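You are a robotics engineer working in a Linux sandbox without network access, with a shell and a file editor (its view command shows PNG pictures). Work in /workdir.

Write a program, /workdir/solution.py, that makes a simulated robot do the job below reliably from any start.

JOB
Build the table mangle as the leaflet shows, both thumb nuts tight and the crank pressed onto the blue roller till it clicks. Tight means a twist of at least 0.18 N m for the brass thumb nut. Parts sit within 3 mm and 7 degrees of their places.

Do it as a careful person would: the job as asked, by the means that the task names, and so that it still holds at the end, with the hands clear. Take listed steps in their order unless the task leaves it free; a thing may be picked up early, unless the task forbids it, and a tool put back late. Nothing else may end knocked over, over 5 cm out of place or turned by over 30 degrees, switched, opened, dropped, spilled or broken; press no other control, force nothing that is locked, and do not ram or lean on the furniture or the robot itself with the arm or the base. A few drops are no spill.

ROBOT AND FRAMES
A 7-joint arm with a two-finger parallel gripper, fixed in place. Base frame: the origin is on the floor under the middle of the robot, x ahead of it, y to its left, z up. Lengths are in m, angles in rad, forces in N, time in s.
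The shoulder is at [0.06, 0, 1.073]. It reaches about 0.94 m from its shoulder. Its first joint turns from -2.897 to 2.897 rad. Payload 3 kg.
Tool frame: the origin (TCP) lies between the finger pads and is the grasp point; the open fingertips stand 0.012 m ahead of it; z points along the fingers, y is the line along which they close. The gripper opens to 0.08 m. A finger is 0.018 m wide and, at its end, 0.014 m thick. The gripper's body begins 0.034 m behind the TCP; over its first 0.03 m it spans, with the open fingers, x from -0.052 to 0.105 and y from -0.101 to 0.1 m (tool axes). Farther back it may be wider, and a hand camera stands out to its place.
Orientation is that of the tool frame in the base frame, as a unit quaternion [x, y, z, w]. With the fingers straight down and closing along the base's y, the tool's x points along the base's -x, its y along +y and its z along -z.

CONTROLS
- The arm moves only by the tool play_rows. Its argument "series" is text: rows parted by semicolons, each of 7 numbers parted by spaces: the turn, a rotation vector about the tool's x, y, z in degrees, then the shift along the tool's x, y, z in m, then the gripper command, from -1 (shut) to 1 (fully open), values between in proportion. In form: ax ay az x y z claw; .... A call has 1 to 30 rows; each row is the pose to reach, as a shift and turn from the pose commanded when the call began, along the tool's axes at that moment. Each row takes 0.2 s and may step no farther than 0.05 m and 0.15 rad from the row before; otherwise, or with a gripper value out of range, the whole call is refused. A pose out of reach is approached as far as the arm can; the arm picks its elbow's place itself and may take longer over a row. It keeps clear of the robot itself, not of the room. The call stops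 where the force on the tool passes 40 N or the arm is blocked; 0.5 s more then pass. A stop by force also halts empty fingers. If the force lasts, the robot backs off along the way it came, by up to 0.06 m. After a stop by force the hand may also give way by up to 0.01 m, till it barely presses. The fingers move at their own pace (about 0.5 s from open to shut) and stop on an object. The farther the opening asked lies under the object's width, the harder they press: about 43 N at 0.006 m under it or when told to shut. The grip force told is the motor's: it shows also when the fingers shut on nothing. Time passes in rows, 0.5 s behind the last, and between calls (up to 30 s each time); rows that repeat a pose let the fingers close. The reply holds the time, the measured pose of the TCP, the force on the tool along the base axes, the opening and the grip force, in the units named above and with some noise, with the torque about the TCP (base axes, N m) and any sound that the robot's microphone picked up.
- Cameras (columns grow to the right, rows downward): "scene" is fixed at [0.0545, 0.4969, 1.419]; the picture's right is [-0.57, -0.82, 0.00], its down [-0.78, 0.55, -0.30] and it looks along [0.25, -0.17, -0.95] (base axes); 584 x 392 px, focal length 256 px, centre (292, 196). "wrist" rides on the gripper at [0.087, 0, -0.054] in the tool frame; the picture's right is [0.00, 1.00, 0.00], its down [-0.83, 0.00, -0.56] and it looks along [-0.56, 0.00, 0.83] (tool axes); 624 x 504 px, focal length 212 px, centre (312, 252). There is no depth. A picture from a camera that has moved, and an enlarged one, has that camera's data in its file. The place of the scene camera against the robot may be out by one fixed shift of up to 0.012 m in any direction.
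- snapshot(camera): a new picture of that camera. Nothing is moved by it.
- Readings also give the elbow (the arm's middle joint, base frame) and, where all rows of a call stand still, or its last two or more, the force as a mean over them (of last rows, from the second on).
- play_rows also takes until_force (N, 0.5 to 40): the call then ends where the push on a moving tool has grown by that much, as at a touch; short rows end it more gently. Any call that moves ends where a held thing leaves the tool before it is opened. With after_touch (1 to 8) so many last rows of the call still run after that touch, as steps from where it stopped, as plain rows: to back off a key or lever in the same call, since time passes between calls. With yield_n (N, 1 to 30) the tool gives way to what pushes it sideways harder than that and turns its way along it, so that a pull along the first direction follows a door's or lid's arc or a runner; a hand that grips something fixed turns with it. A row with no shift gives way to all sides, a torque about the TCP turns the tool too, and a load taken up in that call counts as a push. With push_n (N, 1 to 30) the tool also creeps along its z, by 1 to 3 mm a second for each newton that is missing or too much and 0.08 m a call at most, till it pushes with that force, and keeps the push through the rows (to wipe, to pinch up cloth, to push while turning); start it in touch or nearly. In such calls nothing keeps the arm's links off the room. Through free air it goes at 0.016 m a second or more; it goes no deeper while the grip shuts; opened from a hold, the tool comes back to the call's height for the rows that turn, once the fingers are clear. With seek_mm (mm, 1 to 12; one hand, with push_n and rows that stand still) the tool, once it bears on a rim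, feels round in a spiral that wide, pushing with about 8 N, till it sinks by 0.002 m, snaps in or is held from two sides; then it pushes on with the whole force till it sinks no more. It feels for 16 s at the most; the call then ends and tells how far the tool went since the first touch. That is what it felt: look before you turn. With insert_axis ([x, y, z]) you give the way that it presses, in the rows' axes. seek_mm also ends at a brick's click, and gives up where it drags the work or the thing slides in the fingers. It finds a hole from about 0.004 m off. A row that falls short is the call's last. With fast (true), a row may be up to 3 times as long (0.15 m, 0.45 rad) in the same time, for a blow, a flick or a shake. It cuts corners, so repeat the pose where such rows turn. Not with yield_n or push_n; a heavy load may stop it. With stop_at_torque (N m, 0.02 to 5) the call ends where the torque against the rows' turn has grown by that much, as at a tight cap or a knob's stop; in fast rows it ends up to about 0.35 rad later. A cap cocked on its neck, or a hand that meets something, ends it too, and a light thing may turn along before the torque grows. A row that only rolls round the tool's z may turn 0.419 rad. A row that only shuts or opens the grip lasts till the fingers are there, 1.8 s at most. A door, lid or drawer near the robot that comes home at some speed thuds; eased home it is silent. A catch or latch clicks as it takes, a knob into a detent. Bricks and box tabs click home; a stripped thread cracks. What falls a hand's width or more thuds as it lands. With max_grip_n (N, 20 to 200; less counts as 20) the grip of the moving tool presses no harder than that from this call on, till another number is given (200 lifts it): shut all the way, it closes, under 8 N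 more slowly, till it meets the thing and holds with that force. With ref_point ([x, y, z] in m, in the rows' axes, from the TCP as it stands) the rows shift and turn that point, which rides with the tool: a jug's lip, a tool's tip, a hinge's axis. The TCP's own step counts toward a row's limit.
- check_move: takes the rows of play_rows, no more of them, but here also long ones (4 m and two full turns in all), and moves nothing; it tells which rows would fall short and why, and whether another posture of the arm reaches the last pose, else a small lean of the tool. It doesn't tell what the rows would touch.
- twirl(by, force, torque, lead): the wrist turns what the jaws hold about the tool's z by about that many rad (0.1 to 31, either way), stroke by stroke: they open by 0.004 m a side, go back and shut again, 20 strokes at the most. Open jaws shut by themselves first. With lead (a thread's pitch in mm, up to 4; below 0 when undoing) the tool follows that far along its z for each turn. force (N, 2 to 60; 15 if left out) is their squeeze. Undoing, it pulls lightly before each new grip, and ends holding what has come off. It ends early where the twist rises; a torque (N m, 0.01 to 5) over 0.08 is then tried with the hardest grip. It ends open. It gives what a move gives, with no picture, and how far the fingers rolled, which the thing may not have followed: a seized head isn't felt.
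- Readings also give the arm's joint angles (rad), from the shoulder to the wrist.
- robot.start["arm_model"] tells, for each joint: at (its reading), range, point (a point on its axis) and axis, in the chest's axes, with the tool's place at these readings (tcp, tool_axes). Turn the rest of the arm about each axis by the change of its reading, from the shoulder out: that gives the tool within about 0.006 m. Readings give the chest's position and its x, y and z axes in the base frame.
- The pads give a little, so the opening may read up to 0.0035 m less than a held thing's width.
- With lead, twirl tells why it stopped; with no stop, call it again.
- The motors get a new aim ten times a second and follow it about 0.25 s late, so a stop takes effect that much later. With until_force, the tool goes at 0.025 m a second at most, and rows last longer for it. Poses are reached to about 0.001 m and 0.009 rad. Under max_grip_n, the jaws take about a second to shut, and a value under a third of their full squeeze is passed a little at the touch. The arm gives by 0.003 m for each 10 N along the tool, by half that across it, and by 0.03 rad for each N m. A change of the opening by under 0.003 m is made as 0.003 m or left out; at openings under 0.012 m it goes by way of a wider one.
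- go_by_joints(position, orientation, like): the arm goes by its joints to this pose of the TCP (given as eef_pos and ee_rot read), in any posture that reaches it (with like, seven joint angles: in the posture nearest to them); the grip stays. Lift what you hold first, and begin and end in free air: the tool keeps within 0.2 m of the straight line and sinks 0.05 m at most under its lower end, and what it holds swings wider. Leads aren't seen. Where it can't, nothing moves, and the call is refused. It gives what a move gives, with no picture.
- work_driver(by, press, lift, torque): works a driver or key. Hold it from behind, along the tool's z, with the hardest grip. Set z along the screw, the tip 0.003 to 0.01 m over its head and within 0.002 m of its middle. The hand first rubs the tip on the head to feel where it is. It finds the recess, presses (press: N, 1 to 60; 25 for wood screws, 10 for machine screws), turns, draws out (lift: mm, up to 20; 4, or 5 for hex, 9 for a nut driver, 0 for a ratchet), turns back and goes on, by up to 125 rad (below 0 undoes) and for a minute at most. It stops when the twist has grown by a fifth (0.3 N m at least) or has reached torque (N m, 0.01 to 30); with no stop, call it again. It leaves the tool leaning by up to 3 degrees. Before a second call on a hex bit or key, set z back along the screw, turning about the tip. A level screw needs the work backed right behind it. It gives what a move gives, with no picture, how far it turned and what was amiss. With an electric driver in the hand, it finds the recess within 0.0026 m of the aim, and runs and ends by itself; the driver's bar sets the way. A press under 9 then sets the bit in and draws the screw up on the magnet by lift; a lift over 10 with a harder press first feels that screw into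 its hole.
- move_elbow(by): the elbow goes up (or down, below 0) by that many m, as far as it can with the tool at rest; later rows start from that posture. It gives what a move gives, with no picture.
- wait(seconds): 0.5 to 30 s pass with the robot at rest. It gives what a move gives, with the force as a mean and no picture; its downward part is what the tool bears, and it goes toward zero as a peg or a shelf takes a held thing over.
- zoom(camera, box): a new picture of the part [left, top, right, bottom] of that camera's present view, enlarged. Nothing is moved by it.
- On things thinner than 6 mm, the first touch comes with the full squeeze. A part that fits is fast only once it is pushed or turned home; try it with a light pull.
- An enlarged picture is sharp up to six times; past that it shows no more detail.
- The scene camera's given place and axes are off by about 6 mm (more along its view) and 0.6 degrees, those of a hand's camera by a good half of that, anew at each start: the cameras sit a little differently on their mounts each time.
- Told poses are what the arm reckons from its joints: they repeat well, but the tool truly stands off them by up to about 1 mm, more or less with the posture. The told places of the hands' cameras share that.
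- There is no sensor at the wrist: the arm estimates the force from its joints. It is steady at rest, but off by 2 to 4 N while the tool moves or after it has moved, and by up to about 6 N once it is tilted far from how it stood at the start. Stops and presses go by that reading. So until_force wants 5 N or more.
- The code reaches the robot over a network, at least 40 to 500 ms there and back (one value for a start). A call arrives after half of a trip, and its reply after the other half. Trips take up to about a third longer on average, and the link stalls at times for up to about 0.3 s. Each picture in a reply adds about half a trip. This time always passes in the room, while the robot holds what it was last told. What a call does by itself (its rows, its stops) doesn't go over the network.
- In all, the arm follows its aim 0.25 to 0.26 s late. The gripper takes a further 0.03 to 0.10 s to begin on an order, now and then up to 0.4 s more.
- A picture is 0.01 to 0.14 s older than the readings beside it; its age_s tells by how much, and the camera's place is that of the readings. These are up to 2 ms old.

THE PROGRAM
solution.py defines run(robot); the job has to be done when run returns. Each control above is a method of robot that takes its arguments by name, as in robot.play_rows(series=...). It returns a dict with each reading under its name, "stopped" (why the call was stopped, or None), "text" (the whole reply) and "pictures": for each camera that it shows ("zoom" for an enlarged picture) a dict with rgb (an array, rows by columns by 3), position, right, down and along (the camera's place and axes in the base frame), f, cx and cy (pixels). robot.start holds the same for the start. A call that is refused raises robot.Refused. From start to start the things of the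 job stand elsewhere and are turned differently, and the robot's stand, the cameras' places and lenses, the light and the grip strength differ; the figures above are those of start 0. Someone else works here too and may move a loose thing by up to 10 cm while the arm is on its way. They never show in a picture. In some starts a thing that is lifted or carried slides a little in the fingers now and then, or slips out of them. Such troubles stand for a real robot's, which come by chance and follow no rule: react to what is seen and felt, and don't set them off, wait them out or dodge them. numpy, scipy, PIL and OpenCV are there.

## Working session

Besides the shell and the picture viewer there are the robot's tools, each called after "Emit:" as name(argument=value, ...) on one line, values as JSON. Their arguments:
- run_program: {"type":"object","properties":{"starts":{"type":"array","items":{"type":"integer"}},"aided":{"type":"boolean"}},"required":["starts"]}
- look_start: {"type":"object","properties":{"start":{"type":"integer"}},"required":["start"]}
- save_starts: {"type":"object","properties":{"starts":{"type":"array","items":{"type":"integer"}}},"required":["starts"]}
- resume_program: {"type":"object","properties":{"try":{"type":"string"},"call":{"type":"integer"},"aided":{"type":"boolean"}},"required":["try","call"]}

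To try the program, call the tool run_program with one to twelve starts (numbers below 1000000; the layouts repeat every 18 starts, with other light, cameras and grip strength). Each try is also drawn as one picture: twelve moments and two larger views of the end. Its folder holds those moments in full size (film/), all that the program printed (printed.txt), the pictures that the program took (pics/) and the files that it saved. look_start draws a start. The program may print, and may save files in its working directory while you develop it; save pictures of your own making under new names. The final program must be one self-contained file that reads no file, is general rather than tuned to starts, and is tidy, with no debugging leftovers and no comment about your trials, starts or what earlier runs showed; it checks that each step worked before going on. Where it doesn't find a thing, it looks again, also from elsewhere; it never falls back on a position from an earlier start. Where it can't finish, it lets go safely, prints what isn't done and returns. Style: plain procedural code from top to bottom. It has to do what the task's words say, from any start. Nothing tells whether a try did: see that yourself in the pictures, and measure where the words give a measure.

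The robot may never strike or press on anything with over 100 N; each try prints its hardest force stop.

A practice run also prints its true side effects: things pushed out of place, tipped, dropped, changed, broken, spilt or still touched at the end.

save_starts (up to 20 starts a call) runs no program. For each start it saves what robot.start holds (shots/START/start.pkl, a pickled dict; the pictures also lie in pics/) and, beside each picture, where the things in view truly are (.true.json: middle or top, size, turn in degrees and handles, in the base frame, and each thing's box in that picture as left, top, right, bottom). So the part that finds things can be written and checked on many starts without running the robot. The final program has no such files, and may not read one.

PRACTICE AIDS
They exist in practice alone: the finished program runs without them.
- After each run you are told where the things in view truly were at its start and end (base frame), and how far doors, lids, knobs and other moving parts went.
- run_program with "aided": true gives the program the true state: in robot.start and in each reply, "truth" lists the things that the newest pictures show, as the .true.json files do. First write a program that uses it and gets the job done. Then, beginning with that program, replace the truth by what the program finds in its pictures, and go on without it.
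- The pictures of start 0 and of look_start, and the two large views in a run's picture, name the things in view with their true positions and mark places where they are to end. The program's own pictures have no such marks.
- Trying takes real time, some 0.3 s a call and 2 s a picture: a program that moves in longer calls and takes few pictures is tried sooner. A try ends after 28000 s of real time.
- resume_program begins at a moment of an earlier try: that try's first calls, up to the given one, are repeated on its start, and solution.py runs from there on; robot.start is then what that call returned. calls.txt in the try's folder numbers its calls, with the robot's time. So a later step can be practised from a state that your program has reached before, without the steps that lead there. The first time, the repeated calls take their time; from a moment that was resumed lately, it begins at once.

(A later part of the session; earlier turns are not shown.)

```bash
cd /workdir; cat src/00_head.py src/10_geom.py src/15_parts.py src/20_kin.py src/30_move.py
```

```text
"""Builds the table mangle step by step, as its leaflet shows."""

from functools import cache
from itertools import chain, islice, product
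from types import SimpleNamespace

import cv2
import numpy as np
from scipy.cluster.vq import kmeans2
from scipy.ndimage import median_filter
from scipy.optimize import least_squares
from scipy.spatial import ConvexHull
from scipy.spatial.transform import Rotation

state = SimpleNamespace()


class Trouble(Exception):
    """A step did not go as it should."""


class Part:
    """A part of the mangle and its pose."""

    def __init__(self, name, T):
        self.name, self.T = name, T

# ---------------------------------------------------------------- poses

X, Y, Z = np.eye(3)
MM = 0.001


def unit(v):
    return v / (np.linalg.norm(v, axis=-1, keepdims=True) + 1e-12)


def pose(p=(0, 0, 0), R=np.eye(3)):
    T = np.eye(4)
    T[:3, :3], T[:3, 3] = R, p
    return T


def shift(x=0, y=0, z=0):
    """A translation given in millimetres."""
    return pose(np.array([x, y, z]) * MM)


def turn(axis, degrees):
    return pose(R=Rotation.from_rotvec(unit(np.asarray(axis, float)) * np.radians(degrees)).as_matrix())


def inv(T):
    return pose(-T[:3, :3].T @ T[:3, 3], T[:3, :3].T)


def apply(T, points):
    return np.asarray(points) @ T[:3, :3].T + T[:3, 3]


def rotvec(R):
    return Rotation.from_matrix(R[:3, :3]).as_rotvec()


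def nudge(T, d):
    """T shifted by d[:3] and turned about its own origin by d[3:], both along the base axes."""
    return pose(T[:3, 3] + d[:3], Rotation.from_rotvec(d[3:]).as_matrix() @ T[:3, :3])


def gap(A, B):
    """The nudge that takes B to A."""
    return np.r_[A[:3, 3] - B[:3, 3], rotvec(A[:3, :3] @ B[:3, :3].T)]


def distance(A, B):
    """How far two poses lie apart, in millimetres and degrees."""
    d = gap(A, B)
    return np.linalg.norm(d[:3]) / MM, np.degrees(np.linalg.norm(d[3:]))


def raised(T, mm):
    return shift(z=mm) @ T


def heading(v):
    return np.degrees(np.arctan2(v[1], v[0]))


def tilt_of(v):
    """Degrees between a direction and straight up."""
    return np.degrees(np.arccos(np.clip(unit(v)[2], -1, 1)))


# ---------------------------------------------------------------- shapes: unions of convex solids, given in millimetres

def box(xs, ys, zs):
    return np.array([(x, y, z) for x in xs for y in ys for z in zs], float)


def prism(axis, span, outline):
    """An outline in the two other coordinates, drawn out along an axis."""
    return np.array([np.insert(np.array(p, float), axis, s) for s in span for p in outline])


def lathe(axis, centre, profile, sides=36, phase=0.0):
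    """A profile of (place along the axis, radius) turned about an axis through centre."""
    a = phase + np.arange(sides) * 2 * np.pi / sides
    ring = np.c_[np.cos(a), np.sin(a)]
    return np.vstack([np.insert(centre + r * ring, axis, s, axis=1) for s, r in profile])


def both(solid, mirror):
    return [solid, solid * mirror]


def hull_of(points):
    """The planes of a convex solid, and its edges with the normals on their two sides."""
    hull = ConvexHull(points)
    eq = hull.equations
    planes = eq[np.unique(np.round(eq / [1, 1, 1, MM], 3) + 0.0, axis=0, return_index=True)[1]]
    edges = []
    for i, corners in enumerate(hull.simplices):
        for k, j in enumerate(hull.neighbors[i]):
            if j > i and eq[i, :3] @ eq[j, :3] < 0.9999:
                edges.append((*points[np.delete(corners, k)], eq[i, :3], eq[j, :3]))
    return planes, edges


def depth_in(shape, points):
    """Per point, how deep it lies in the shape; below zero it lies outside."""
    planes = shape["planes"]
    return -np.maximum.reduceat(points @ planes[:, :3].T + planes[:, 3], shape["first"], axis=1).min(1)


def make_shape(solids, step, holes=()):
    """Solids and hole rims (centre, normal, radius) as planes, and as points sampled along the edges."""
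    solids = [s * MM for s in solids]
    hulls = [hull_of(s) for s in solids]
    shape = {"solids": solids, "corners": np.vstack(solids), "planes": np.vstack([h[0] for h in hulls]),
             "first": np.cumsum([0] + [len(h[0]) for h in hulls[:-1]])}
    rows, owed = [], 0.5
    for a, b, n1, n2 in [e for h in hulls for e in h[1]]:
        owed += np.linalg.norm(b - a) / (step * MM)
        count = int(owed)
        owed -= count
        rows += [np.r_[a + (b - a) * (k + 0.5) / count, unit(b - a), n1, n2] for k in range(count)]
    p, along, n1, n2 = np.array(rows).reshape(-1, 4, 3).transpose(1, 0, 2)
    cos = (n1 * n2).sum(1, keepdims=True)
    out1, out2 = unit(n1 - cos * n2), unit(n2 - cos * n1)
    beyond1, beyond2, outside = (depth_in(shape, p + 0.3 * MM * d) > 0
                                 for d in (out1 - 0.1 * n2, out2 - 0.1 * n1, unit(n1 + n2)))
    real = (~beyond1 & ~beyond2 & ~outside) | (outside & (beyond1 ^ beyond2))
    rows = np.array(rows)[real]
    sharp = (cos[:, 0] < 0.85)[real]
    for centre, normal, radius in holes:
        u = unit(np.cross(normal, [0.3, 0.5, 0.8]))
        a = np.linspace(0, 2 * np.pi, max(12, int(2 * np.pi * radius / step)), endpoint=False)[:, None]
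        spoke = np.cos(a) * u + np.sin(a) * np.cross(normal, u)
        face = np.tile(normal, (len(a), 2))
        rows = np.vstack([rows, np.hstack([(centre + radius * spoke) * MM, np.cross(normal, spoke), face])])
        sharp = np.r_[sharp, np.ones(len(a), bool)]
    span = np.array([shape["corners"].min(0), shape["corners"].max(0)])
    shape.update(p=rows[:, :3], along=rows[:, 3:6], n1=rows[:, 6:9], n2=rows[:, 9:], sharp=sharp, span=span,
                 box=box(*span.T), skin=np.vstack([rows[::max(1, int(3 / step)), :3], shape["corners"]]))
    return shape


def filling_of(shape):
    """A few hundred points spread through a shape."""
    points = np.random.default_rng(0).uniform(*shape["span"], (4000, 3))
    return points[depth_in(shape, points) > 0.7 * MM][:400]


def trimmed(shape, keep):
    """The shape with only those edge points for which keep(x, y, z, direction) holds."""
    kept = keep(*shape["p"].T / MM, np.abs(shape["along"]).argmax(1))
    return {**shape, **{key: shape[key][kept] for key in ("p", "along", "n1", "n2", "sharp")}}


def hidden_by(shape, points, eye, grow=-0.05 * MM):
    """Per point, whether the shape stands between it and the eye (all in the shape's frame)."""
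    planes = shape["planes"]
    start = points @ planes[:, :3].T + (planes[:, 3] - grow)
    rate = (planes[:, :3] @ eye + planes[:, 3] - grow) - start
    t = -start / np.where(np.abs(rate) < 1e-12, 1e-12, rate)
    enter = np.maximum.reduceat(np.where(rate < 0, t, 0), shape["first"], axis=1)
    leave = np.minimum.reduceat(np.where(rate >= 0, t, 1), shape["first"], axis=1)
    return (np.maximum(enter, 0) < np.minimum(leave, 1)).any(1)


def hidden(points, eye, screens):
    """Per point, whether any of the screens, given as (shape, pose), stands between it and the eye."""
    behind = [hidden_by(shape, apply(inv(T), points), apply(inv(T), eye), 0.3 * MM) for shape, T in screens]
    return np.any([np.zeros(len(points), bool), *behind], axis=0)


def seen_edges(shape, T, eye, screens=()):
    """Which edge points show from the eye; screens are other (shape, pose) that may stand in the way."""
    local = apply(inv(T), eye)
    ray = local - shape["p"]
    front1, front2 = (ray * shape["n1"]).sum(1) > 0, (ray * shape["n2"]).sum(1) > 0
    index = np.flatnonzero(np.where(shape["sharp"], front1 | front2, front1 ^ front2))
    index = index[~hidden_by(shape, shape["p"][index], local)]
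    return index[~hidden(apply(T, shape["p"][index]), eye, screens)]

# ---------------------------------------------------------------- the mangle's parts and the hand, in millimetres
# The frame's x runs along the rollers toward the crank, its y away from the feed shelf, its z up from the work board.

FLIP_X, FLIP_Y, HALF_TURN = np.array([-1, 1, 1]), np.array([1, -1, 1]), np.array([-1, -1, 1])
ENDS = -1, 1
UPRIGHT_X = 100
STUD_Y = 20
STUD_TOP = 158
POST_TOP = 134
BASE_SPAN = np.array([(-118, 118), (-68, 50)])
BASE_HEIGHT = 12


def frame_solids():
    base = np.vstack([box(*BASE_SPAN, (0, 10.5)), box(*BASE_SPAN + [1.5, -1.5], (BASE_HEIGHT,))])
    post = prism(0, (94.1, 105.9), [(7.45, 30), (27.9, 30), (27.9, 110), (12.1, 110), (7.45, 104.5)])
    half = [box((94.1, 105.9), (-27.9, 27.9), (12, 30)), *both(post, FLIP_Y),
            *both(box((94.1, 105.9), (12.1, 27.9), (110, POST_TOP)), FLIP_Y),
            lathe(2, (UPRIGHT_X, -STUD_Y), [(POST_TOP, 2.95), (STUD_TOP - 1, 2.95), (STUD_TOP, 2)], 20),
            box((-60, 60), (29.3, 33), (12, 16.2))]
    pins = both(lathe(2, (65, -52), [(12, 3.95), (28.5, 3.95), (29.5, 3)], 20), FLIP_X)
    return [base] + half + [s * HALF_TURN for s in half] + pins


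def holder_solids():
    """The pegs and chocks on the work board."""
    pegs = [lathe(2, at, [(0, r), (16, r)], 8, np.pi / 8) for *at, r in (
        (-230, -62.5, 4.8), (-170, -62.5, 4.8), (-325, -222.5, 4.3), (-195, -222.5, 4.3), (270, -182.5, 5.4))]
    chocks = [box((x - 2.6, x + 2.6), (-144.5, -120.5), (0, 4)) for x in (-361.3, -338.7, -301.3, -278.7)]
    cradles = [box((x - 6.5, x + 6.5), (y - 22, y + 22), (0, 8)) for x in (255, 375) for y in (-62, 13)]
    return pegs + chocks + cradles + [box((324, 334), (-195, -170), (0, 16))]


def bearing_solids():
    flange = prism(1, (-13.9, 13.9), [(6.9, 14), (11.5, 14), (11.5, 0), (8.3, 0), (6.9, 1.5)])
    return both(flange, FLIP_X) + [box((-6.9, 6.9), (-6.95, 6.95), (0, 14))]


def roller_solids(right_end):
    return [lathe(0, (0, 0), [(-85.4, 17), (-83.4, 19), (83.4, 19), (85.4, 17)]),
            lathe(0, (0, 0), [(-116, 6.2), (-115.3, 6.9), (right_end - 0.7, 6.9), (right_end, 6.2)], 24)]


def gutter_shape():
    """The gutter's long walls mirror the board, so of these only the foot and the outline of the rim count,
    and the lower edges only from below."""
    side = prism(0, (-92, 92), [(24.2, 4.3), (27.9, 4.3), (27.9, 14), (24.8, 14)])
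    end = prism(1, (-27.9, 27.9), [(88.3, 4.3), (92, 4.3), (92, 14), (89.9, 14)])
    shape = make_shape([box((-92, 92), (-27.9, 27.9), (0, 4.3)), *both(side, FLIP_Y), *both(end, FLIP_X)], 3)
    x, _, z = np.abs(shape["p"].T) / MM
    shape["sharp"] = (z < 8) | (x > 91.5)
    shape["n1"][(z < 1) & (x < 91.5)] = shape["n2"][(z < 1) & (x < 91.5)] = -Z
    return trimmed(shape, lambda x, y, z, axis: axis < 2)


def hand_solids(opening):
    y = opening / 2
    tip = [(s * (4.1 + 4.7 * np.cos(a)), 7.3 + 4.7 * np.sin(a)) for s in (1, -1) for a in np.radians(range(0, 91, 18))]
    outline = [(-8.8, -5.7), (8.8, -5.7)] + tip
    knee = prism(0, (-10.5, 10.5), [(y + 8, -5.7), (y + 15, -5.7), (y + 26, -22), (y + 26, -34), (y + 11, -34)])
    pads = both(prism(1, (y, y + 9.4), outline), FLIP_Y)
    return pads, both(prism(1, (y, y + 14.3), outline), FLIP_Y) + both(knee, FLIP_Y)


FRAME = make_shape(frame_solids(), 3)
ROUGH_FRAME = make_shape(frame_solids(), 14)
HOLDERS = make_shape(holder_solids(), 3)
BOARD_SPAN = np.array([(-410, 470), (-282.5, 57.5)])
BOARD_HEIGHT = 9
BOARD = make_shape([box(*BOARD_SPAN, (-BOARD_HEIGHT, 0))], 8)
TABLE = make_shape([box((-900, 900), (-330, 600), (-60, -BOARD_HEIGHT))], 20)
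WALLS = [make_shape([box(xs, (-1200, 600), (-60, 900))], 300) for xs in ((-660, -560), (580, 680))]
BASKETS = make_shape([box((350, 620), (125, 400), (-9, 90)), box((-580, -340), (165, 460), (-9, 50))], 20)
LEAFLET = make_shape([prism(0, (-210, 210), [(0, 0), (140, 265), (143, 263), (4, 0)])], 8)
LEAFLET_STAND = make_shape([prism(0, (-214, 214), [(-4, 0), (138, 269), (194, 269), (194, 0)])], 20)
PALM = make_shape([
    np.vstack([box((-19.5, 19.5), (-96, 96), (-34,)), box((-21, 21), (-103, 103), (-42, -110)),
               box((-32, 32), (-15, 15), (-95, -110))]),
    box((-52, -31), (-17, 17), (-85, -48)),
    prism(1, (-14, 14), [(100, -50), (117, -72), (95, -88), (77, -66)]),
    prism(1, (-5, 5), [(85, -70), (90, -82), (30, -108), (25, -96)]),
    lathe(2, (0, 0), [(-108, 46), (-260, 46)], 10),
    box((-66, 0), (-95, 0), (-145, -110)), box((-10, 10), (40, 110), (-132, -90))], 5)
BODY = make_shape([PALM["solids"][0] / MM], 20)
CAMERA = pose([0.0864, 0, -0.0537], Rotation.from_matrix(
    [[0, -0.8268, -0.5624], [1, 0, 0], [0, -0.5624, 0.8268]]).as_matrix())

SHAPES = {
    "gutter": gutter_shape(),
    "brass bearing": make_shape(bearing_solids() + both(prism(0, (-6.7, 6.7), [(2, 14), (6.9, 14), (6.9, 15.8)]),
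                                                        FLIP_Y), 1.2),
    "plain roller": make_shape(roller_solids(116), 2.5),
    "blue roller": make_shape(roller_solids(124.4) + [lathe(0, (0, 0), [(124.4, 5.4), (138.4, 5.4), (139.4, 4.4)], 24)],
                              2.5),
    "black bearing": trimmed(make_shape(bearing_solids() + [lathe(2, (0, 0), [(14, 4.5), (22.8, 4.5), (24, 3.3)], 24)],
                                        1.2), lambda x, y, z, axis: (z > 0.1) | (np.abs(x) > 6.9)),
    "spring": make_shape([lathe(2, (0, 0), [(0, 7.6), (1.2, 8.5), (22.8, 8.5), (24, 7.6)], 24)], 1.2,
                         [((0, 0, 24), Z, 6.2), ((0, 0, 0), -Z, 6.2)]),
    "top bar": make_shape([box((-112, 112), (-29, 29), (0, 7.8)),
                           prism(1, (-6.7, 6.7), [(-60, 7.8), (60, 7.8), (40, 25.9), (-40, 25.9)])], 2.5,
                          [((s * UPRIGHT_X, -s * STUD_Y, z), n, 3.7) for s in (1, -1) for z, n in ((7.8, Z), (0, -Z))]),
    "thumb nut": make_shape([lathe(2, (0, 0), [(5, 13), (16, 13)], 12), lathe(2, (0, 0), [(0, 8), (5, 8)], 24)], 1.2,
                            [((0, 0, 16), Z, 3.25), ((0, 0, 0), -Z, 3.25)]),
    "feed shelf": make_shape([box((-84.9, 84.9), (-21.9, 21.9), (49.8, 55.9)),
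                              *both(lathe(2, (65, 0), [(0, 8), (49.8, 8)], 24), FLIP_X)], 2.5),
    "crank": make_shape([lathe(0, (0, 0), [(0, 11), (16, 11)], 24),
                         prism(0, (16, 21.8), [(-10.5, -10.6), (-10.5, 10.6), (67, -7.9), (67, 7.9)]),
                         lathe(0, (58, 0), [(21.8, 6), (32, 9.1), (58, 9.5), (64, 6)], 24)], 1.5,
                        [((0, 0, 0), -X, 5.7)]),
}
for part_shape in SHAPES.values():
    part_shape["filling"] = filling_of(part_shape)
COIL_OUTLINE = make_shape([lathe(2, (0, 0), [(-0.4, 7), (1.8, 9), (22.2, 9), (24.4, 7)], 24)], 1.2)
COIL_OUTLINE["sharp"][:] = False
TOP_COIL = make_shape([lathe(2, (0, 0), [(20, 7), (21, 8.5)])], 0.7)

# ---------------------------------------------------------------- the arm's kinematics

def arm_chain(q):
    """Tool poses, joint axes and points on them in the base frame, for rows of joint angles."""
    q = np.atleast_2d(q)
    arm = state.arm
    R, p = np.tile(np.eye(3), (len(q), 1, 1)), np.tile(arm["chest"], (len(q), 1))
    axes, points = [], []
    for j in range(7):
        axes.append(R @ arm["axis"][j])
        points.append(R @ arm["point"][j] + p)
        K = np.cross(np.eye(3), unit(arm["axis"][j]))
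        a = (q[:, j] - arm["at"][j])[:, None, None]
        R = R @ (np.eye(3) + np.sin(a) * K + (1 - np.cos(a)) * (K @ K))
        p = points[-1] - R @ arm["point"][j]
    T = np.tile(np.eye(4), (len(q), 1, 1))
    T[:, :3, :3], T[:, :3, 3] = R @ arm["tool_axes"].T, R @ arm["tcp"] + p
    return T, np.stack(axes, 1), np.stack(points, 1)


def solve_joints(goals, seeds, rounds=25, elbow=0.0):
    """Joint angles near the seeds for tool poses; also how far (rad) they stay from the joints' limits, which is
    below zero for a pose out of reach. The third joint moves as freely as elbow says."""
    goals = np.reshape(goals, (-1, 4, 4))
    q = np.array(np.broadcast_to(seeds, (len(goals), 7)), float)
    freedom = np.array([1, 1, elbow, 1, 1, 1, 1])[:, None]
    for _ in range(rounds):
        T, axes, points = arm_chain(q)
        spin = Rotation.from_matrix(goals[:, :3, :3] @ T[:, :3, :3].transpose(0, 2, 1)).as_rotvec()
        miss = np.c_[goals[:, :3, 3] - T[:, :3, 3], 0.3 * spin]
        J = np.concatenate([np.cross(axes, T[:, None, :3, 3] - points), 0.3 * axes], 2) * freedom
        step = np.linalg.solve(J @ J.transpose(0, 2, 1) + 2e-4 * np.eye(7), J @ miss[..., None])[..., 0]
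        q += step * np.minimum(1, 0.5 / (np.abs(step).max(1, keepdims=True) + 1e-9))
        q[:, 3] = np.maximum(q[:, 3], 0.5)
    return q, np.where(np.linalg.norm(miss, axis=1) < 2 * MM, 1, -1)


def joint_margin(q):
    low, high = state.arm["range"].T
    return np.minimum(np.minimum(q - low, high - q).min(-1), q[..., 3] - 0.55)


def elbow_up(goals, wrist_roll=0):
    """Joint angles with the elbow up for tool poses, and their margins to the limits."""
    goals = np.reshape(goals, (-1, 4, 4))
    wrist = goals[:, :3, 3] - 0.2 * goals[:, :3, 2] - state.shoulder
    seeds = np.tile([0, 0.4, 0, 2.0, wrist_roll, 0.75, 0], (len(goals), 1))
    seeds[:, 0] = np.arctan2(wrist[:, 1], wrist[:, 0])
    seeds[:, 6] = seeds[:, 0] - np.arctan2(-goals[:, 0, 1], goals[:, 1, 1]) - wrist_roll
    q, reached = solve_joints(goals, seeds)
    middle = state.arm["range"][6].mean()
    q[:, 6] = (q[:, 6] - middle + np.pi) % (2 * np.pi) + middle - np.pi
    return q, np.minimum(reached, joint_margin(q))


def reach_margins(goals):
    """The margins for tool poses; where the tool leans far, the wrist may be rolled over to either side."""
    goals = np.reshape(goals, (-1, 4, 4))
    q, margins = elbow_up(goals)
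    for roll in (-2, 2) if (goals[:, 2, 2] > -0.6).any() else ():
        margins = np.maximum(margins, elbow_up(goals, roll)[1])
    return q, margins


def track(path, q, enough=-np.inf):
    """Follows tool poses with the least motion of the joints, while the margin is enough; gives the last angles
    and the least margin."""
    least = 1
    for goal in path:
        (q,), (reached,) = solve_joints(goal, q, 4, 1)
        least = min(least, reached, joint_margin(q))
        if least <= enough:
            break
    return q, least


def follows(path, q, margin):
    return track(path, q, margin)[1] > margin

# ---------------------------------------------------------------- moving

FULL_OPENING = 80


def note(reply):
    """Keeps the readings of a reply."""
    state.reply = reply
    state.tool = pose(reply["eef_pos"], Rotation.from_quat(reply["ee_rot"]).as_matrix())
    state.joints = np.array(reply["joint angles"])
    state.width = reply["grip_width"] / MM
    state.force = np.array(reply["ft_force"])
    state.heard += reply["text"].partition("heard:")[2].partition("\n")[0]
    return reply


def line(A, B, step, degrees=7.5):
    """Poses from A (left out) to B, at most step millimetres and so many degrees apart."""
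    mm, angle = distance(A, B)
    count = int(np.ceil(max(mm / step, angle / degrees) - 1e-3))
    return [nudge(A, gap(B, A) * k / count) for k in range(1, count + 1)]


def series(path):
    claw = np.clip(2 * state.opening / FULL_OPENING - 1, -1, 1)
    rows = [inv(state.aim) @ T for T in path]
    return ";".join(" ".join("%.5f" % v for v in (*np.degrees(rotvec(T)), *T[:3, 3], claw)) for T in rows)


def check_hold(reply):
    if state.held and (state.width < min(3, state.held.width / 4) or "left the tool" in reply["text"]):
        state.slipped, state.held = Part(state.held.name, state.tool @ state.held.T), None
        raise Trouble("the %s has slipped out of the fingers" % state.slipped.name)


def play(path, **options):
    """Runs the tool through the poses and tells whether it got to the end."""
    for first in range(0, len(path), 22):
        part = path[first:first + 22]
        reply = note(state.robot.play_rows(series=series(part), **options))
        short = "out of reach" in reply["text"]
        state.aim = state.tool if reply["stopped"] or short or "push_n" in options else part[-1]
        check_hold(reply)
        if reply["stopped"] or short:
            return False
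    return True


def move(*goals, step=45):
    """Goes through free air in straight lines."""
    path = []
    for goal in goals:
        path += line(path[-1] if path else state.aim, goal, step)
    follow(path)


def follow(path):
    if not play(path + path[-1:]):
        raise Trouble("a move was cut short: %s" % (state.reply["stopped"] or "out of reach"))
    mm, degrees = distance(state.tool, state.aim)
    if mm > 2 or degrees > 0.8:
        state.aim = state.tool


def ease_to(goal):
    """Brings the tool's reading right to a place close by, making up for the arm's friction."""
    for _ in range(4):
        miss = (goal - state.tool)[:3, 3]
        if np.linalg.norm(miss) > 0.25 * MM:
            move(pose(miss) @ state.aim)


def set_opening(mm, **options):
    state.opening = mm
    play([state.aim], **options)


def at_height(T, z):
    return pose([T[0, 3], T[1, 3], z], T[:3, :3])


def crossings(start, goal):
    """The two straight ways between two poses, turning about the vertical one way and the other; the shorter first."""
    spin = (heading(goal[:, 1]) - heading(start[:, 1]) + 180) % 360 - 180
    for spin in spin, spin - np.copysign(360, spin):
        unspun = goal @ pose(R=goal[:3, :3].T) @ turn(Z, -spin) @ pose(R=goal[:3, :3])
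        mm, degrees = distance(start, unspun)
        count = int(np.ceil(max(mm / 45, np.hypot(spin, degrees) / 7.8, 1)))
        steps = [(nudge(start, gap(unspun, start) * t), t * spin) for t in np.arange(1, count + 1) / count]
        yield [nudge(T, np.r_[0, 0, 0, 0, 0, np.radians(angle)]) for T, angle in steps]


def wrenched():
    """Whether the hand is turned out of its pose, as by a long part that has caught with its end."""
    return distance(state.tool, state.aim)[1] > 1.4


def creep(goal, way, force, stride):
    """Goes slowly along a way to a pose till the push grows by so much, making up for the arm's own errors
    after each stride. Gives the millimetres that were left."""
    total = (goal - state.aim)[:3, 3] @ way / MM
    stops = [total, *np.linspace(total - min(5, total), 0, 1 + int(np.ceil((total - 5) / stride)))]
    if stride > total:
        stops = [total, 0]
    bias = np.zeros(3)
    for first, last in zip(stops, stops[1:]):
        start, end = (pose(-way * back * MM) @ goal for back in (first, last))
        if not play(line(pose(bias) @ start, pose(bias) @ end, 4), until_force=force):
            state.aim = pose(bias + way * ((state.tool - start)[:3, 3] @ way)) @ start
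            break
        if wrenched():
            break
        miss = (end - state.tool)[:3, 3]
        bias = np.clip(bias + 0.6 * (miss - way * (miss @ way)), -2 * MM, 2 * MM)
    left = (goal - state.tool)[:3, 3] @ way / MM
    log('feel %.1f left %.1f F' % (total, left), state.force.round(1), state.reply['stopped'] and state.reply['stopped'][:40], g6(inv(state.frame) @ state.tool, inv(state.frame) @ goal))  # dev
    return left


def feel(goal, way, force, stride=12):
    """Creeps to a pose. The force reading wavers, so a stop on the way counts only where it comes again."""
    left = np.inf
    for _ in range(3):
        before, left = left, creep(goal, way, force, stride)
        if left < 2 or before - left < 1.5 or wrenched():
            break
    return left
```

```bash
cd /workdir; cat src/55_room.py src/60_look.py
```

```text
# ---------------------------------------------------------------- room for the hand, and ways through it

AMPLE = 30


def clearance(shape, T, other, place):
    """Millimetres between two shapes (a little less near corners), up to AMPLE; below zero they overlap."""
    least = AMPLE
    to_other = inv(place) @ T
    for moved, fixed, between in (shape, other, to_other), (other, shape, inv(to_other)):
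        low, high = fixed["span"] + [[-AMPLE * MM], [AMPLE * MM]]
        corners = apply(between, moved["box"])
        if (corners.min(0) > high).any() or (corners.max(0) < low).any():
            return AMPLE
        points = apply(between, moved["skin"])
        points = points[((points > low) & (points < high)).all(1)]
        if len(points):
            least = min(least, -depth_in(fixed, points).max() / MM)
    return least


def ground():
    """The board, the table, the walls at its ends and what stands behind the board."""
    return [(shape, state.board) for shape in (BOARD, TABLE, BASKETS, *WALLS)] + state.leaflet


def placed(parts):
    return [(SHAPES[part.name], part.T) for part in parts]


def standing(but=None):
    """The parts, the frame and the board's holders, as (shape, pose)."""
    return placed(part for part in state.built + state.loose if part is not but) + [
        (FRAME, state.frame), (HOLDERS, state.board)]


def least_room(shape, T, things):
    return min([AMPLE] + [clearance(shape, T, *thing) for thing in things])


def hand_room(tool, opening, but=None):
    """The hand's least clearance. The fingers may come close to the ground and to the part named,
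    and their own clearance counts double, as their place is well known."""
    return min(least_room(PALM, tool, ground() + standing()),
               2 * least_room(hand_shapes(round(opening))[1], tool, standing(but)))


def room_above(tool):
    """The palm's least clearance on its way down to a pose from high above."""
    return min(least_room(PALM, raised(tool, mm), ground() + standing()) for mm in range(25, 150, 25))


def free_room(tool):
    """The least clearance of the hand and of what it holds."""
    things = ground() + standing()
    moving = [(PALM, tool), (hand_shapes(round(max(state.width, state.opening)))[1], tool)]
    if state.held:
        moving.append((SHAPES[state.held.name], tool @ state.held.T))
    return min(least_room(shape, T, things) for shape, T in moving)


def in_reach(*tools):
    return reach_margins(tools)[1].min() > 0.08


def arm_follows(path):
    return follows(path, state.joints, min(0.04, joint_margin(state.joints) - 0.02))


def raise_elbow():
    """The elbow drifts aside as the arm goes to and fro; this brings it up again."""
    upright, margin = elbow_up(state.tool)
    sunk = np.diff(arm_chain([state.joints, upright[0]])[2][:, 3, 2])[0]
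    if sunk > 0.012 and margin[0] > 0.1 and abs(state.joints[4]) < 1.5:
        note(state.robot.move_elbow(by=float(sunk)))
        log('elbow %.3f' % sunk, state.joints, g6(state.tool, state.aim))  # dev


def glide(goal):
    """Goes straight to a pose, well above everything."""
    for path in crossings(state.aim, goal):
        if arm_follows(path):
            return follow(path)
    raise Trouble("the arm cannot get to a pose")


def keeps_clear(start, path, room):
    return all(free_room(T) >= room for A, B in zip([start] + path, path) for T in line(A, B, 20, 8))


def way_to(goal, then=()):
    """The lowest way to a pose that keeps clear of everything: up, across and down, or straight where it is near.
    It has to leave the arm in a posture in which it can then go on through some further poses."""
    onward = [T for A, B in zip([goal, *then], then) for T in line(A, B, 15)]
    at_start, at_goal, aloft = (min(18, min(map(free_room, poses)) - 1.5)
                                for poses in ([state.aim], [goal], [raised(state.aim, 300), raised(goal, 300)]))
    mm, degrees = distance(state.aim, goal)
    straight = line(state.aim, goal, 15)
    if mm < 90 and degrees < 20 and arm_follows(straight + onward):
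        if keeps_clear(state.aim, straight, min(at_start, at_goal)):
            return straight
    lowest = max(state.aim[2, 3], goal[2, 3])
    for z in lowest, *np.arange(lowest + 0.02, max(lowest + 0.07, state.board[2, 3] + 0.36), 0.02):
        start, end = at_height(state.aim, z), at_height(goal, z)
        up, down = line(state.aim, start, 30), line(end, goal, 25)
        for across in crossings(start, end):
            if arm_follows(up + across + down + onward):
                if not keeps_clear(start, across, aloft):
                    break
                free = keeps_clear(state.aim, up, min(at_start, 1.5)) and keeps_clear(end, down, min(at_goal, 4))
                return up + across + down if free else None
    return None


def easy_poses(near):
    """Upright poses of the tool, in the direction of a pose from the shoulder, at which the arm has much play."""
    out = pose(state.shoulder) @ turn(Z, heading(near[:3, 3] - state.shoulder))
    return [at_height(out @ shift(mm), state.board[2, 3] + height * MM) @ pointing_down(yaw)
            for height, mm in ((130, 450), (220, 500), (290, 440)) for yaw in (180, 90, -90)]


def stepping_stones(goal):
    """The easy poses from which the arm gets to a pose."""
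    stones = easy_poses(goal)
    for easy, joints in zip(stones, elbow_up(stones)[0]):
        end = at_height(goal, max(easy[2, 3], goal[2, 3]))
        room = min(18, least_room(PALM, end, ground()) - 1.5)
        if any(follows(across + line(end, goal, 25), joints, 0.1)
               and all(least_room(PALM, T, ground()) > room for T in across) for across in crossings(easy, end)):
            yield easy


def approachable(tool):
    """Whether the hand can come down to a pose; where it leans far, the arm may have no way into that posture."""
    return room_above(tool) > 6 and (tilt_of(-tool[:3, 2]) < 20 or next(stepping_stones(tool), None) is not None)


def swing_over(goal):
    """Goes by the joints to a pose over the goal, in the posture that suits it best; tells whether there was room."""
    least = min(25, free_room(state.aim) - 1.5)
    for height, roll in product((290, 230, 170, 110), (0, -2, 2)):
        over = at_height(goal, max(goal[2, 3], state.board[2, 3] + height * MM))
        (joints,), (margin,) = elbow_up(goal, roll)
        joints, on_the_way = track(line(goal, over, 25), joints)
        swing = arm_chain(np.linspace(state.joints, joints, 30))[0]
        if min(margin, on_the_way) > 0.06 and all(free_room(T) > least for T in swing[1:]):
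            reply = note(state.robot.go_by_joints(position=over[:3, 3].tolist(), like=joints.tolist(),
                                                  orientation=Rotation.from_matrix(over[:3, :3]).as_quat().tolist()))
            log('SWING', joints, state.joints, g6(state.tool, over))  # dev
            state.aim = state.tool
            check_hold(reply)
            return True
    return False


def way_out():
    """A short way out of a corner: to where the joints have more play and the hand more room and height."""
    upright = Rotation.align_vectors([-Z], [state.aim[:3, 2]])[0].as_rotvec()
    room, best, most = min(8, free_room(state.aim) - 1.5), [], -np.inf
    for x, y, z, share, yaw in product((-35, 0, 35), (-35, 0, 35), (0, 15, 40), (0, 0.4), (-0.45, 0, 0.45)):
        path = line(state.aim, nudge(state.aim, np.r_[x * MM, y * MM, z * MM, share * upright + yaw * Z]), 15)
        joints, least = track(path, state.joints)
        if path and least > min(0.03, joint_margin(state.joints) - 0.02):
            gain = 100 * min(joint_margin(joints), 0.4) + min(free_room(path[-1]), 25) + z / 5
            if gain > most and keeps_clear(state.aim, path, room):
                best, most = path, gain
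    log('WAY OUT', len(best), most)  # dev
    return best


def travel(goal, then=()):
    """Goes to a pose; where the arm cannot get there at once, by way of an easier one or by its joints."""
    tried = []
    for attempt in range(8):
        if free_room(state.aim) > 6:
            raise_elbow()
        if (way := way_to(goal, then)) is not None:
            return follow(way)
        tried.append(state.aim)
        log('DETOUR', state.joints, on_board(state.aim[:3, 3]), on_board(goal[:3, 3]), free_room(goal)); checkpoint()  # dev
        if attempt % 2 == 0 or not swing_over(goal):
            stones = chain(stepping_stones(goal), easy_poses(state.aim))
            ways = (way_to(easy) for easy in stones
                    if free_room(easy) > 18 and all(max(distance(easy, T)) > 5 for T in tried))
            follow(next((way for way in ways if way), None) or way_out())
    raise Trouble("no clear way was found")


def carry_to(goal, then):
    """Carries the held part low over the board till it is in front of its place, and lifts it only there."""
    front = pose(state.frame[:3, 1] * (-130 * MM - apply(inv(state.frame), goal[:3, 3])[1])) @ goal
    low = at_height(front, state.aim[2, 3] + 10 * MM)
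    if goal[2, 3] > low[2, 3] + 60 * MM and distance(low, state.aim)[0] > 80 and free_room(low) > 20:
        follow(way_to(low, [front, goal, *then]) or [])
    travel(goal, then)


def draw_back():
    """Leaves a tight place by the way that the hand came in."""
    if state.way_back is not None:
        (way, start), state.way_back = state.way_back, None
        move(pose(way * max(0, (start - state.aim)[:3, 3] @ way)) @ state.aim, step=10)


def back_out(mm):
    """Draws the open hand back along its fingers."""
    state.way_back = -state.aim[:3, 2], state.aim @ shift(z=-mm)
    draw_back()

# ---------------------------------------------------------------- looking

def pointing_down(yaw, tilt=0):
    """Fingers down, the camera's side toward the heading yaw; a tilt above zero lifts the camera's side."""
    return turn(Z, yaw) @ turn(X, 180) @ turn(Y, tilt)


def extent(name, T):
    return apply(T, SHAPES[name]["box"])


def some_points(part):
    skin = SHAPES[part.name]["skin"]
    return apply(part.T, skin[::1 + len(skin) // 40])


def in_sight(points, tool, but=None):
    """The share of the points that nothing hides from the hand's camera."""
    return 1 - hidden(points, (tool @ CAMERA)[:3, 3], standing(but)[:-1]).mean()


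def look_at(spot, radius, part=None, unlike=None):
    """Two pictures of a spot's surroundings, from two places a little apart that show most of the part there;
    none where the camera cannot get there. Unlike is a view from whose side they are not to be taken."""
    points = spot + box((-radius, radius), (-radius, radius), (-8, 12)) * MM
    targets = some_points(part) if part else spot + box((-8, 8), (-8, 8), (6,)) * MM
    options = []
    for height in np.array([0, 45, 110]) + max(140, 1.6 * radius):
        for slant in 22, 40:
            for yaw in range(0, 360, 30):
                eye = pose(spot) @ turn(Z, yaw) @ shift(height * np.tan(np.radians(slant)), 0, height)
                if unlike is None or unit(unlike.camera[:2, 3] - spot[:2]) @ eye[:2, 0] < 0.2:
                    pair = [eye @ shift(y=side * 0.28 * height) @ pointing_down(0) @ pose(-CAMERA[:3, 3]) for side in ENDS]
                    options.append(SimpleNamespace(cost=height + 3 * slant, pair=pair))
    joints, margins = elbow_up([option.pair for option in options])
    for option, q, margin in zip(options, joints[::2], margins.reshape(-1, 2).min(1)):
        option.cost += 25 * abs(q[6] - state.joints[6]) + 400 * max(0, 0.22 - margin) if margin > 0.08 else np.inf
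    best, least = None, np.inf
    for option in sorted(options, key=lambda option: option.cost):
        if option.cost >= least:
            break
        cost = option.cost + 300 * sum(1 - in_sight(targets, tool, part) for tool in option.pair)
        if cost < least and all(free_room(tool) > 22 and room_above(tool) > 10 for tool in option.pair):
            best, least = option, cost
    views = []
    for tool in sorted(best.pair if best else [], key=lambda tool: distance(tool, state.aim)[0]):
        travel(tool)
        views.append(photo(points, 0))
    return views


def find_frame():
    """Looks down on the bench till the frame shows, then measures it and the camera's mount from three sides."""
    bench = bench_heading(state.robot.start["pictures"])
    for aside, out in (0, 440), (18, 390), (-18, 390), (0, 480), (40, 310), (-40, 310):
        above = pose(state.shoulder) @ turn(Z, bench + aside) @ shift(out, 0, 50) @ pointing_down(180, out / 20 - 12)
        glide(above)
        view = photo(apply(above, box((-900, 900), (-900, 900), (100,)) * MM))
        guesses = [T for _, T in search(ROUGH_FRAME, frame_guesses(view), view, 4, 50, 6)]
        if not guesses:
            continue
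        rough, share, _ = best_fit(FRAME, guesses, [view], trust(30, (0.3, 0.3, 8)), (14, 12, 10, 8, 6, 6))
        log('overview', bench, aside, share)  # dev
        if share > 0.6 and measure_frame(pose(rough[:3, 3]) @ turn(Z, heading(rough[:, 0]))):
            state.board, view.camera = state.frame, view.told @ state.mount
            return find_leaflet(view)
    raise Trouble("the mangle's frame was not found")


def measure_frame(rough):
    facing = heading(state.shoulder - rough[:3, 3])
    front = heading(-rough[:, 1])
    front += 180 * (np.cos(np.radians(front - facing)) < 0)
    frame_views, pad_views = [], []
    for side in 0, -70, 70:
        tool = pose(rough[:3, 3]) @ turn(Z, front) @ shift(15, 1.6 * side, 290) @ pointing_down(side)
        if not in_reach(tool):
            return False
        glide(tool)
        frame_views.append(photo(apply(rough, FRAME["corners"]), 8 if side else 22))
        if side:
            set_opening(70 if side < 0 else 30)
            pad_views.append(photo(apply(state.tool, hand_shapes(round(state.width))[0]["corners"]), 8))
            state.opening = FULL_OPENING
        else:
            guesses = [raised(rough, z) @ shift(y=-9) @ turn(Z, half + yaw) @ shift(y=9)
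                       for z in range(-36, 37, 9) for half in (0, 180) for yaw in range(-6, 7, 2)]
            guesses = [T for _, T in search(ROUGH_FRAME, guesses, frame_views[0], 2, 30, 4)]
            rough, share, _ = best_fit(FRAME, guesses, frame_views, trust(20, (1, 1, 5)), (6, 4, 3, 2, 1.5))
            if share < 0.6:
                return False
    state.frame = rough
    return calibrate(frame_views, pad_views) > 0.5


def find_leaflet(view):
    """Measures where the leaflet stands, for the hand to keep clear of it; looks again from elsewhere if need be."""
    guesses = [state.board @ shift(x, y, -BOARD_HEIGHT) @ turn(Z, yaw)
               for x in range(-140, 221, 40) for y in range(70, 211, 20) for yaw in range(-24, 25, 3)]
    for aside in 0, -130, 130, 0:
        found = [T for _, T in search(LEAFLET, guesses, view, 4, 16, 40)] or guesses[:1]
        T, share, _ = best_fit(LEAFLET, found, [view], trust((30, 30, 0.3), (0.1, 0.1, 8)), (14, 12, 10, 8, 6, 6),
                               [(FRAME, state.frame)])
        log('leaflet %.2f' % share, g6(T, state.frame), on_board(T[:3, 3]))  # dev
        if share > 0.7:
            state.leaflet = [(LEAFLET_STAND, T)]
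            return
        glide(state.board @ shift(aside, -120, 330) @ pointing_down(-90, 10))
        view = photo(apply(state.board, box((-400, 450), (0, 300), (0, 260)) * MM))
    raise Trouble("the leaflet, which the hand has to keep clear of, was not found")


def survey_views(aside):
    """Three overlapping pictures of the whole board from above; the camera stands aside by so many millimetres."""
    views = []
    for x in sorted((-270, 30, 320), reverse=bool(on_board(state.tool[:3, 3])[0] > 30)):
        tools = [state.board @ shift(x * inward + aside, y, 360) @ pointing_down(-90, tilt) @ pose(-CAMERA[:3, 3])
                 for inward, y, tilt in ((1, -160, 20), (1, -170, 10), (0.85, -190, 0), (0.7, -220, 0))]
        travel(next((tool for tool in tools if in_reach(tool)), tools[-1]))
        views.append(photo(apply(state.board, box((x - 225, x + 225), (-335, 110), (0,)) * MM), 0))
        views[-1].odd = standing_out(views[-1])
    return views
```

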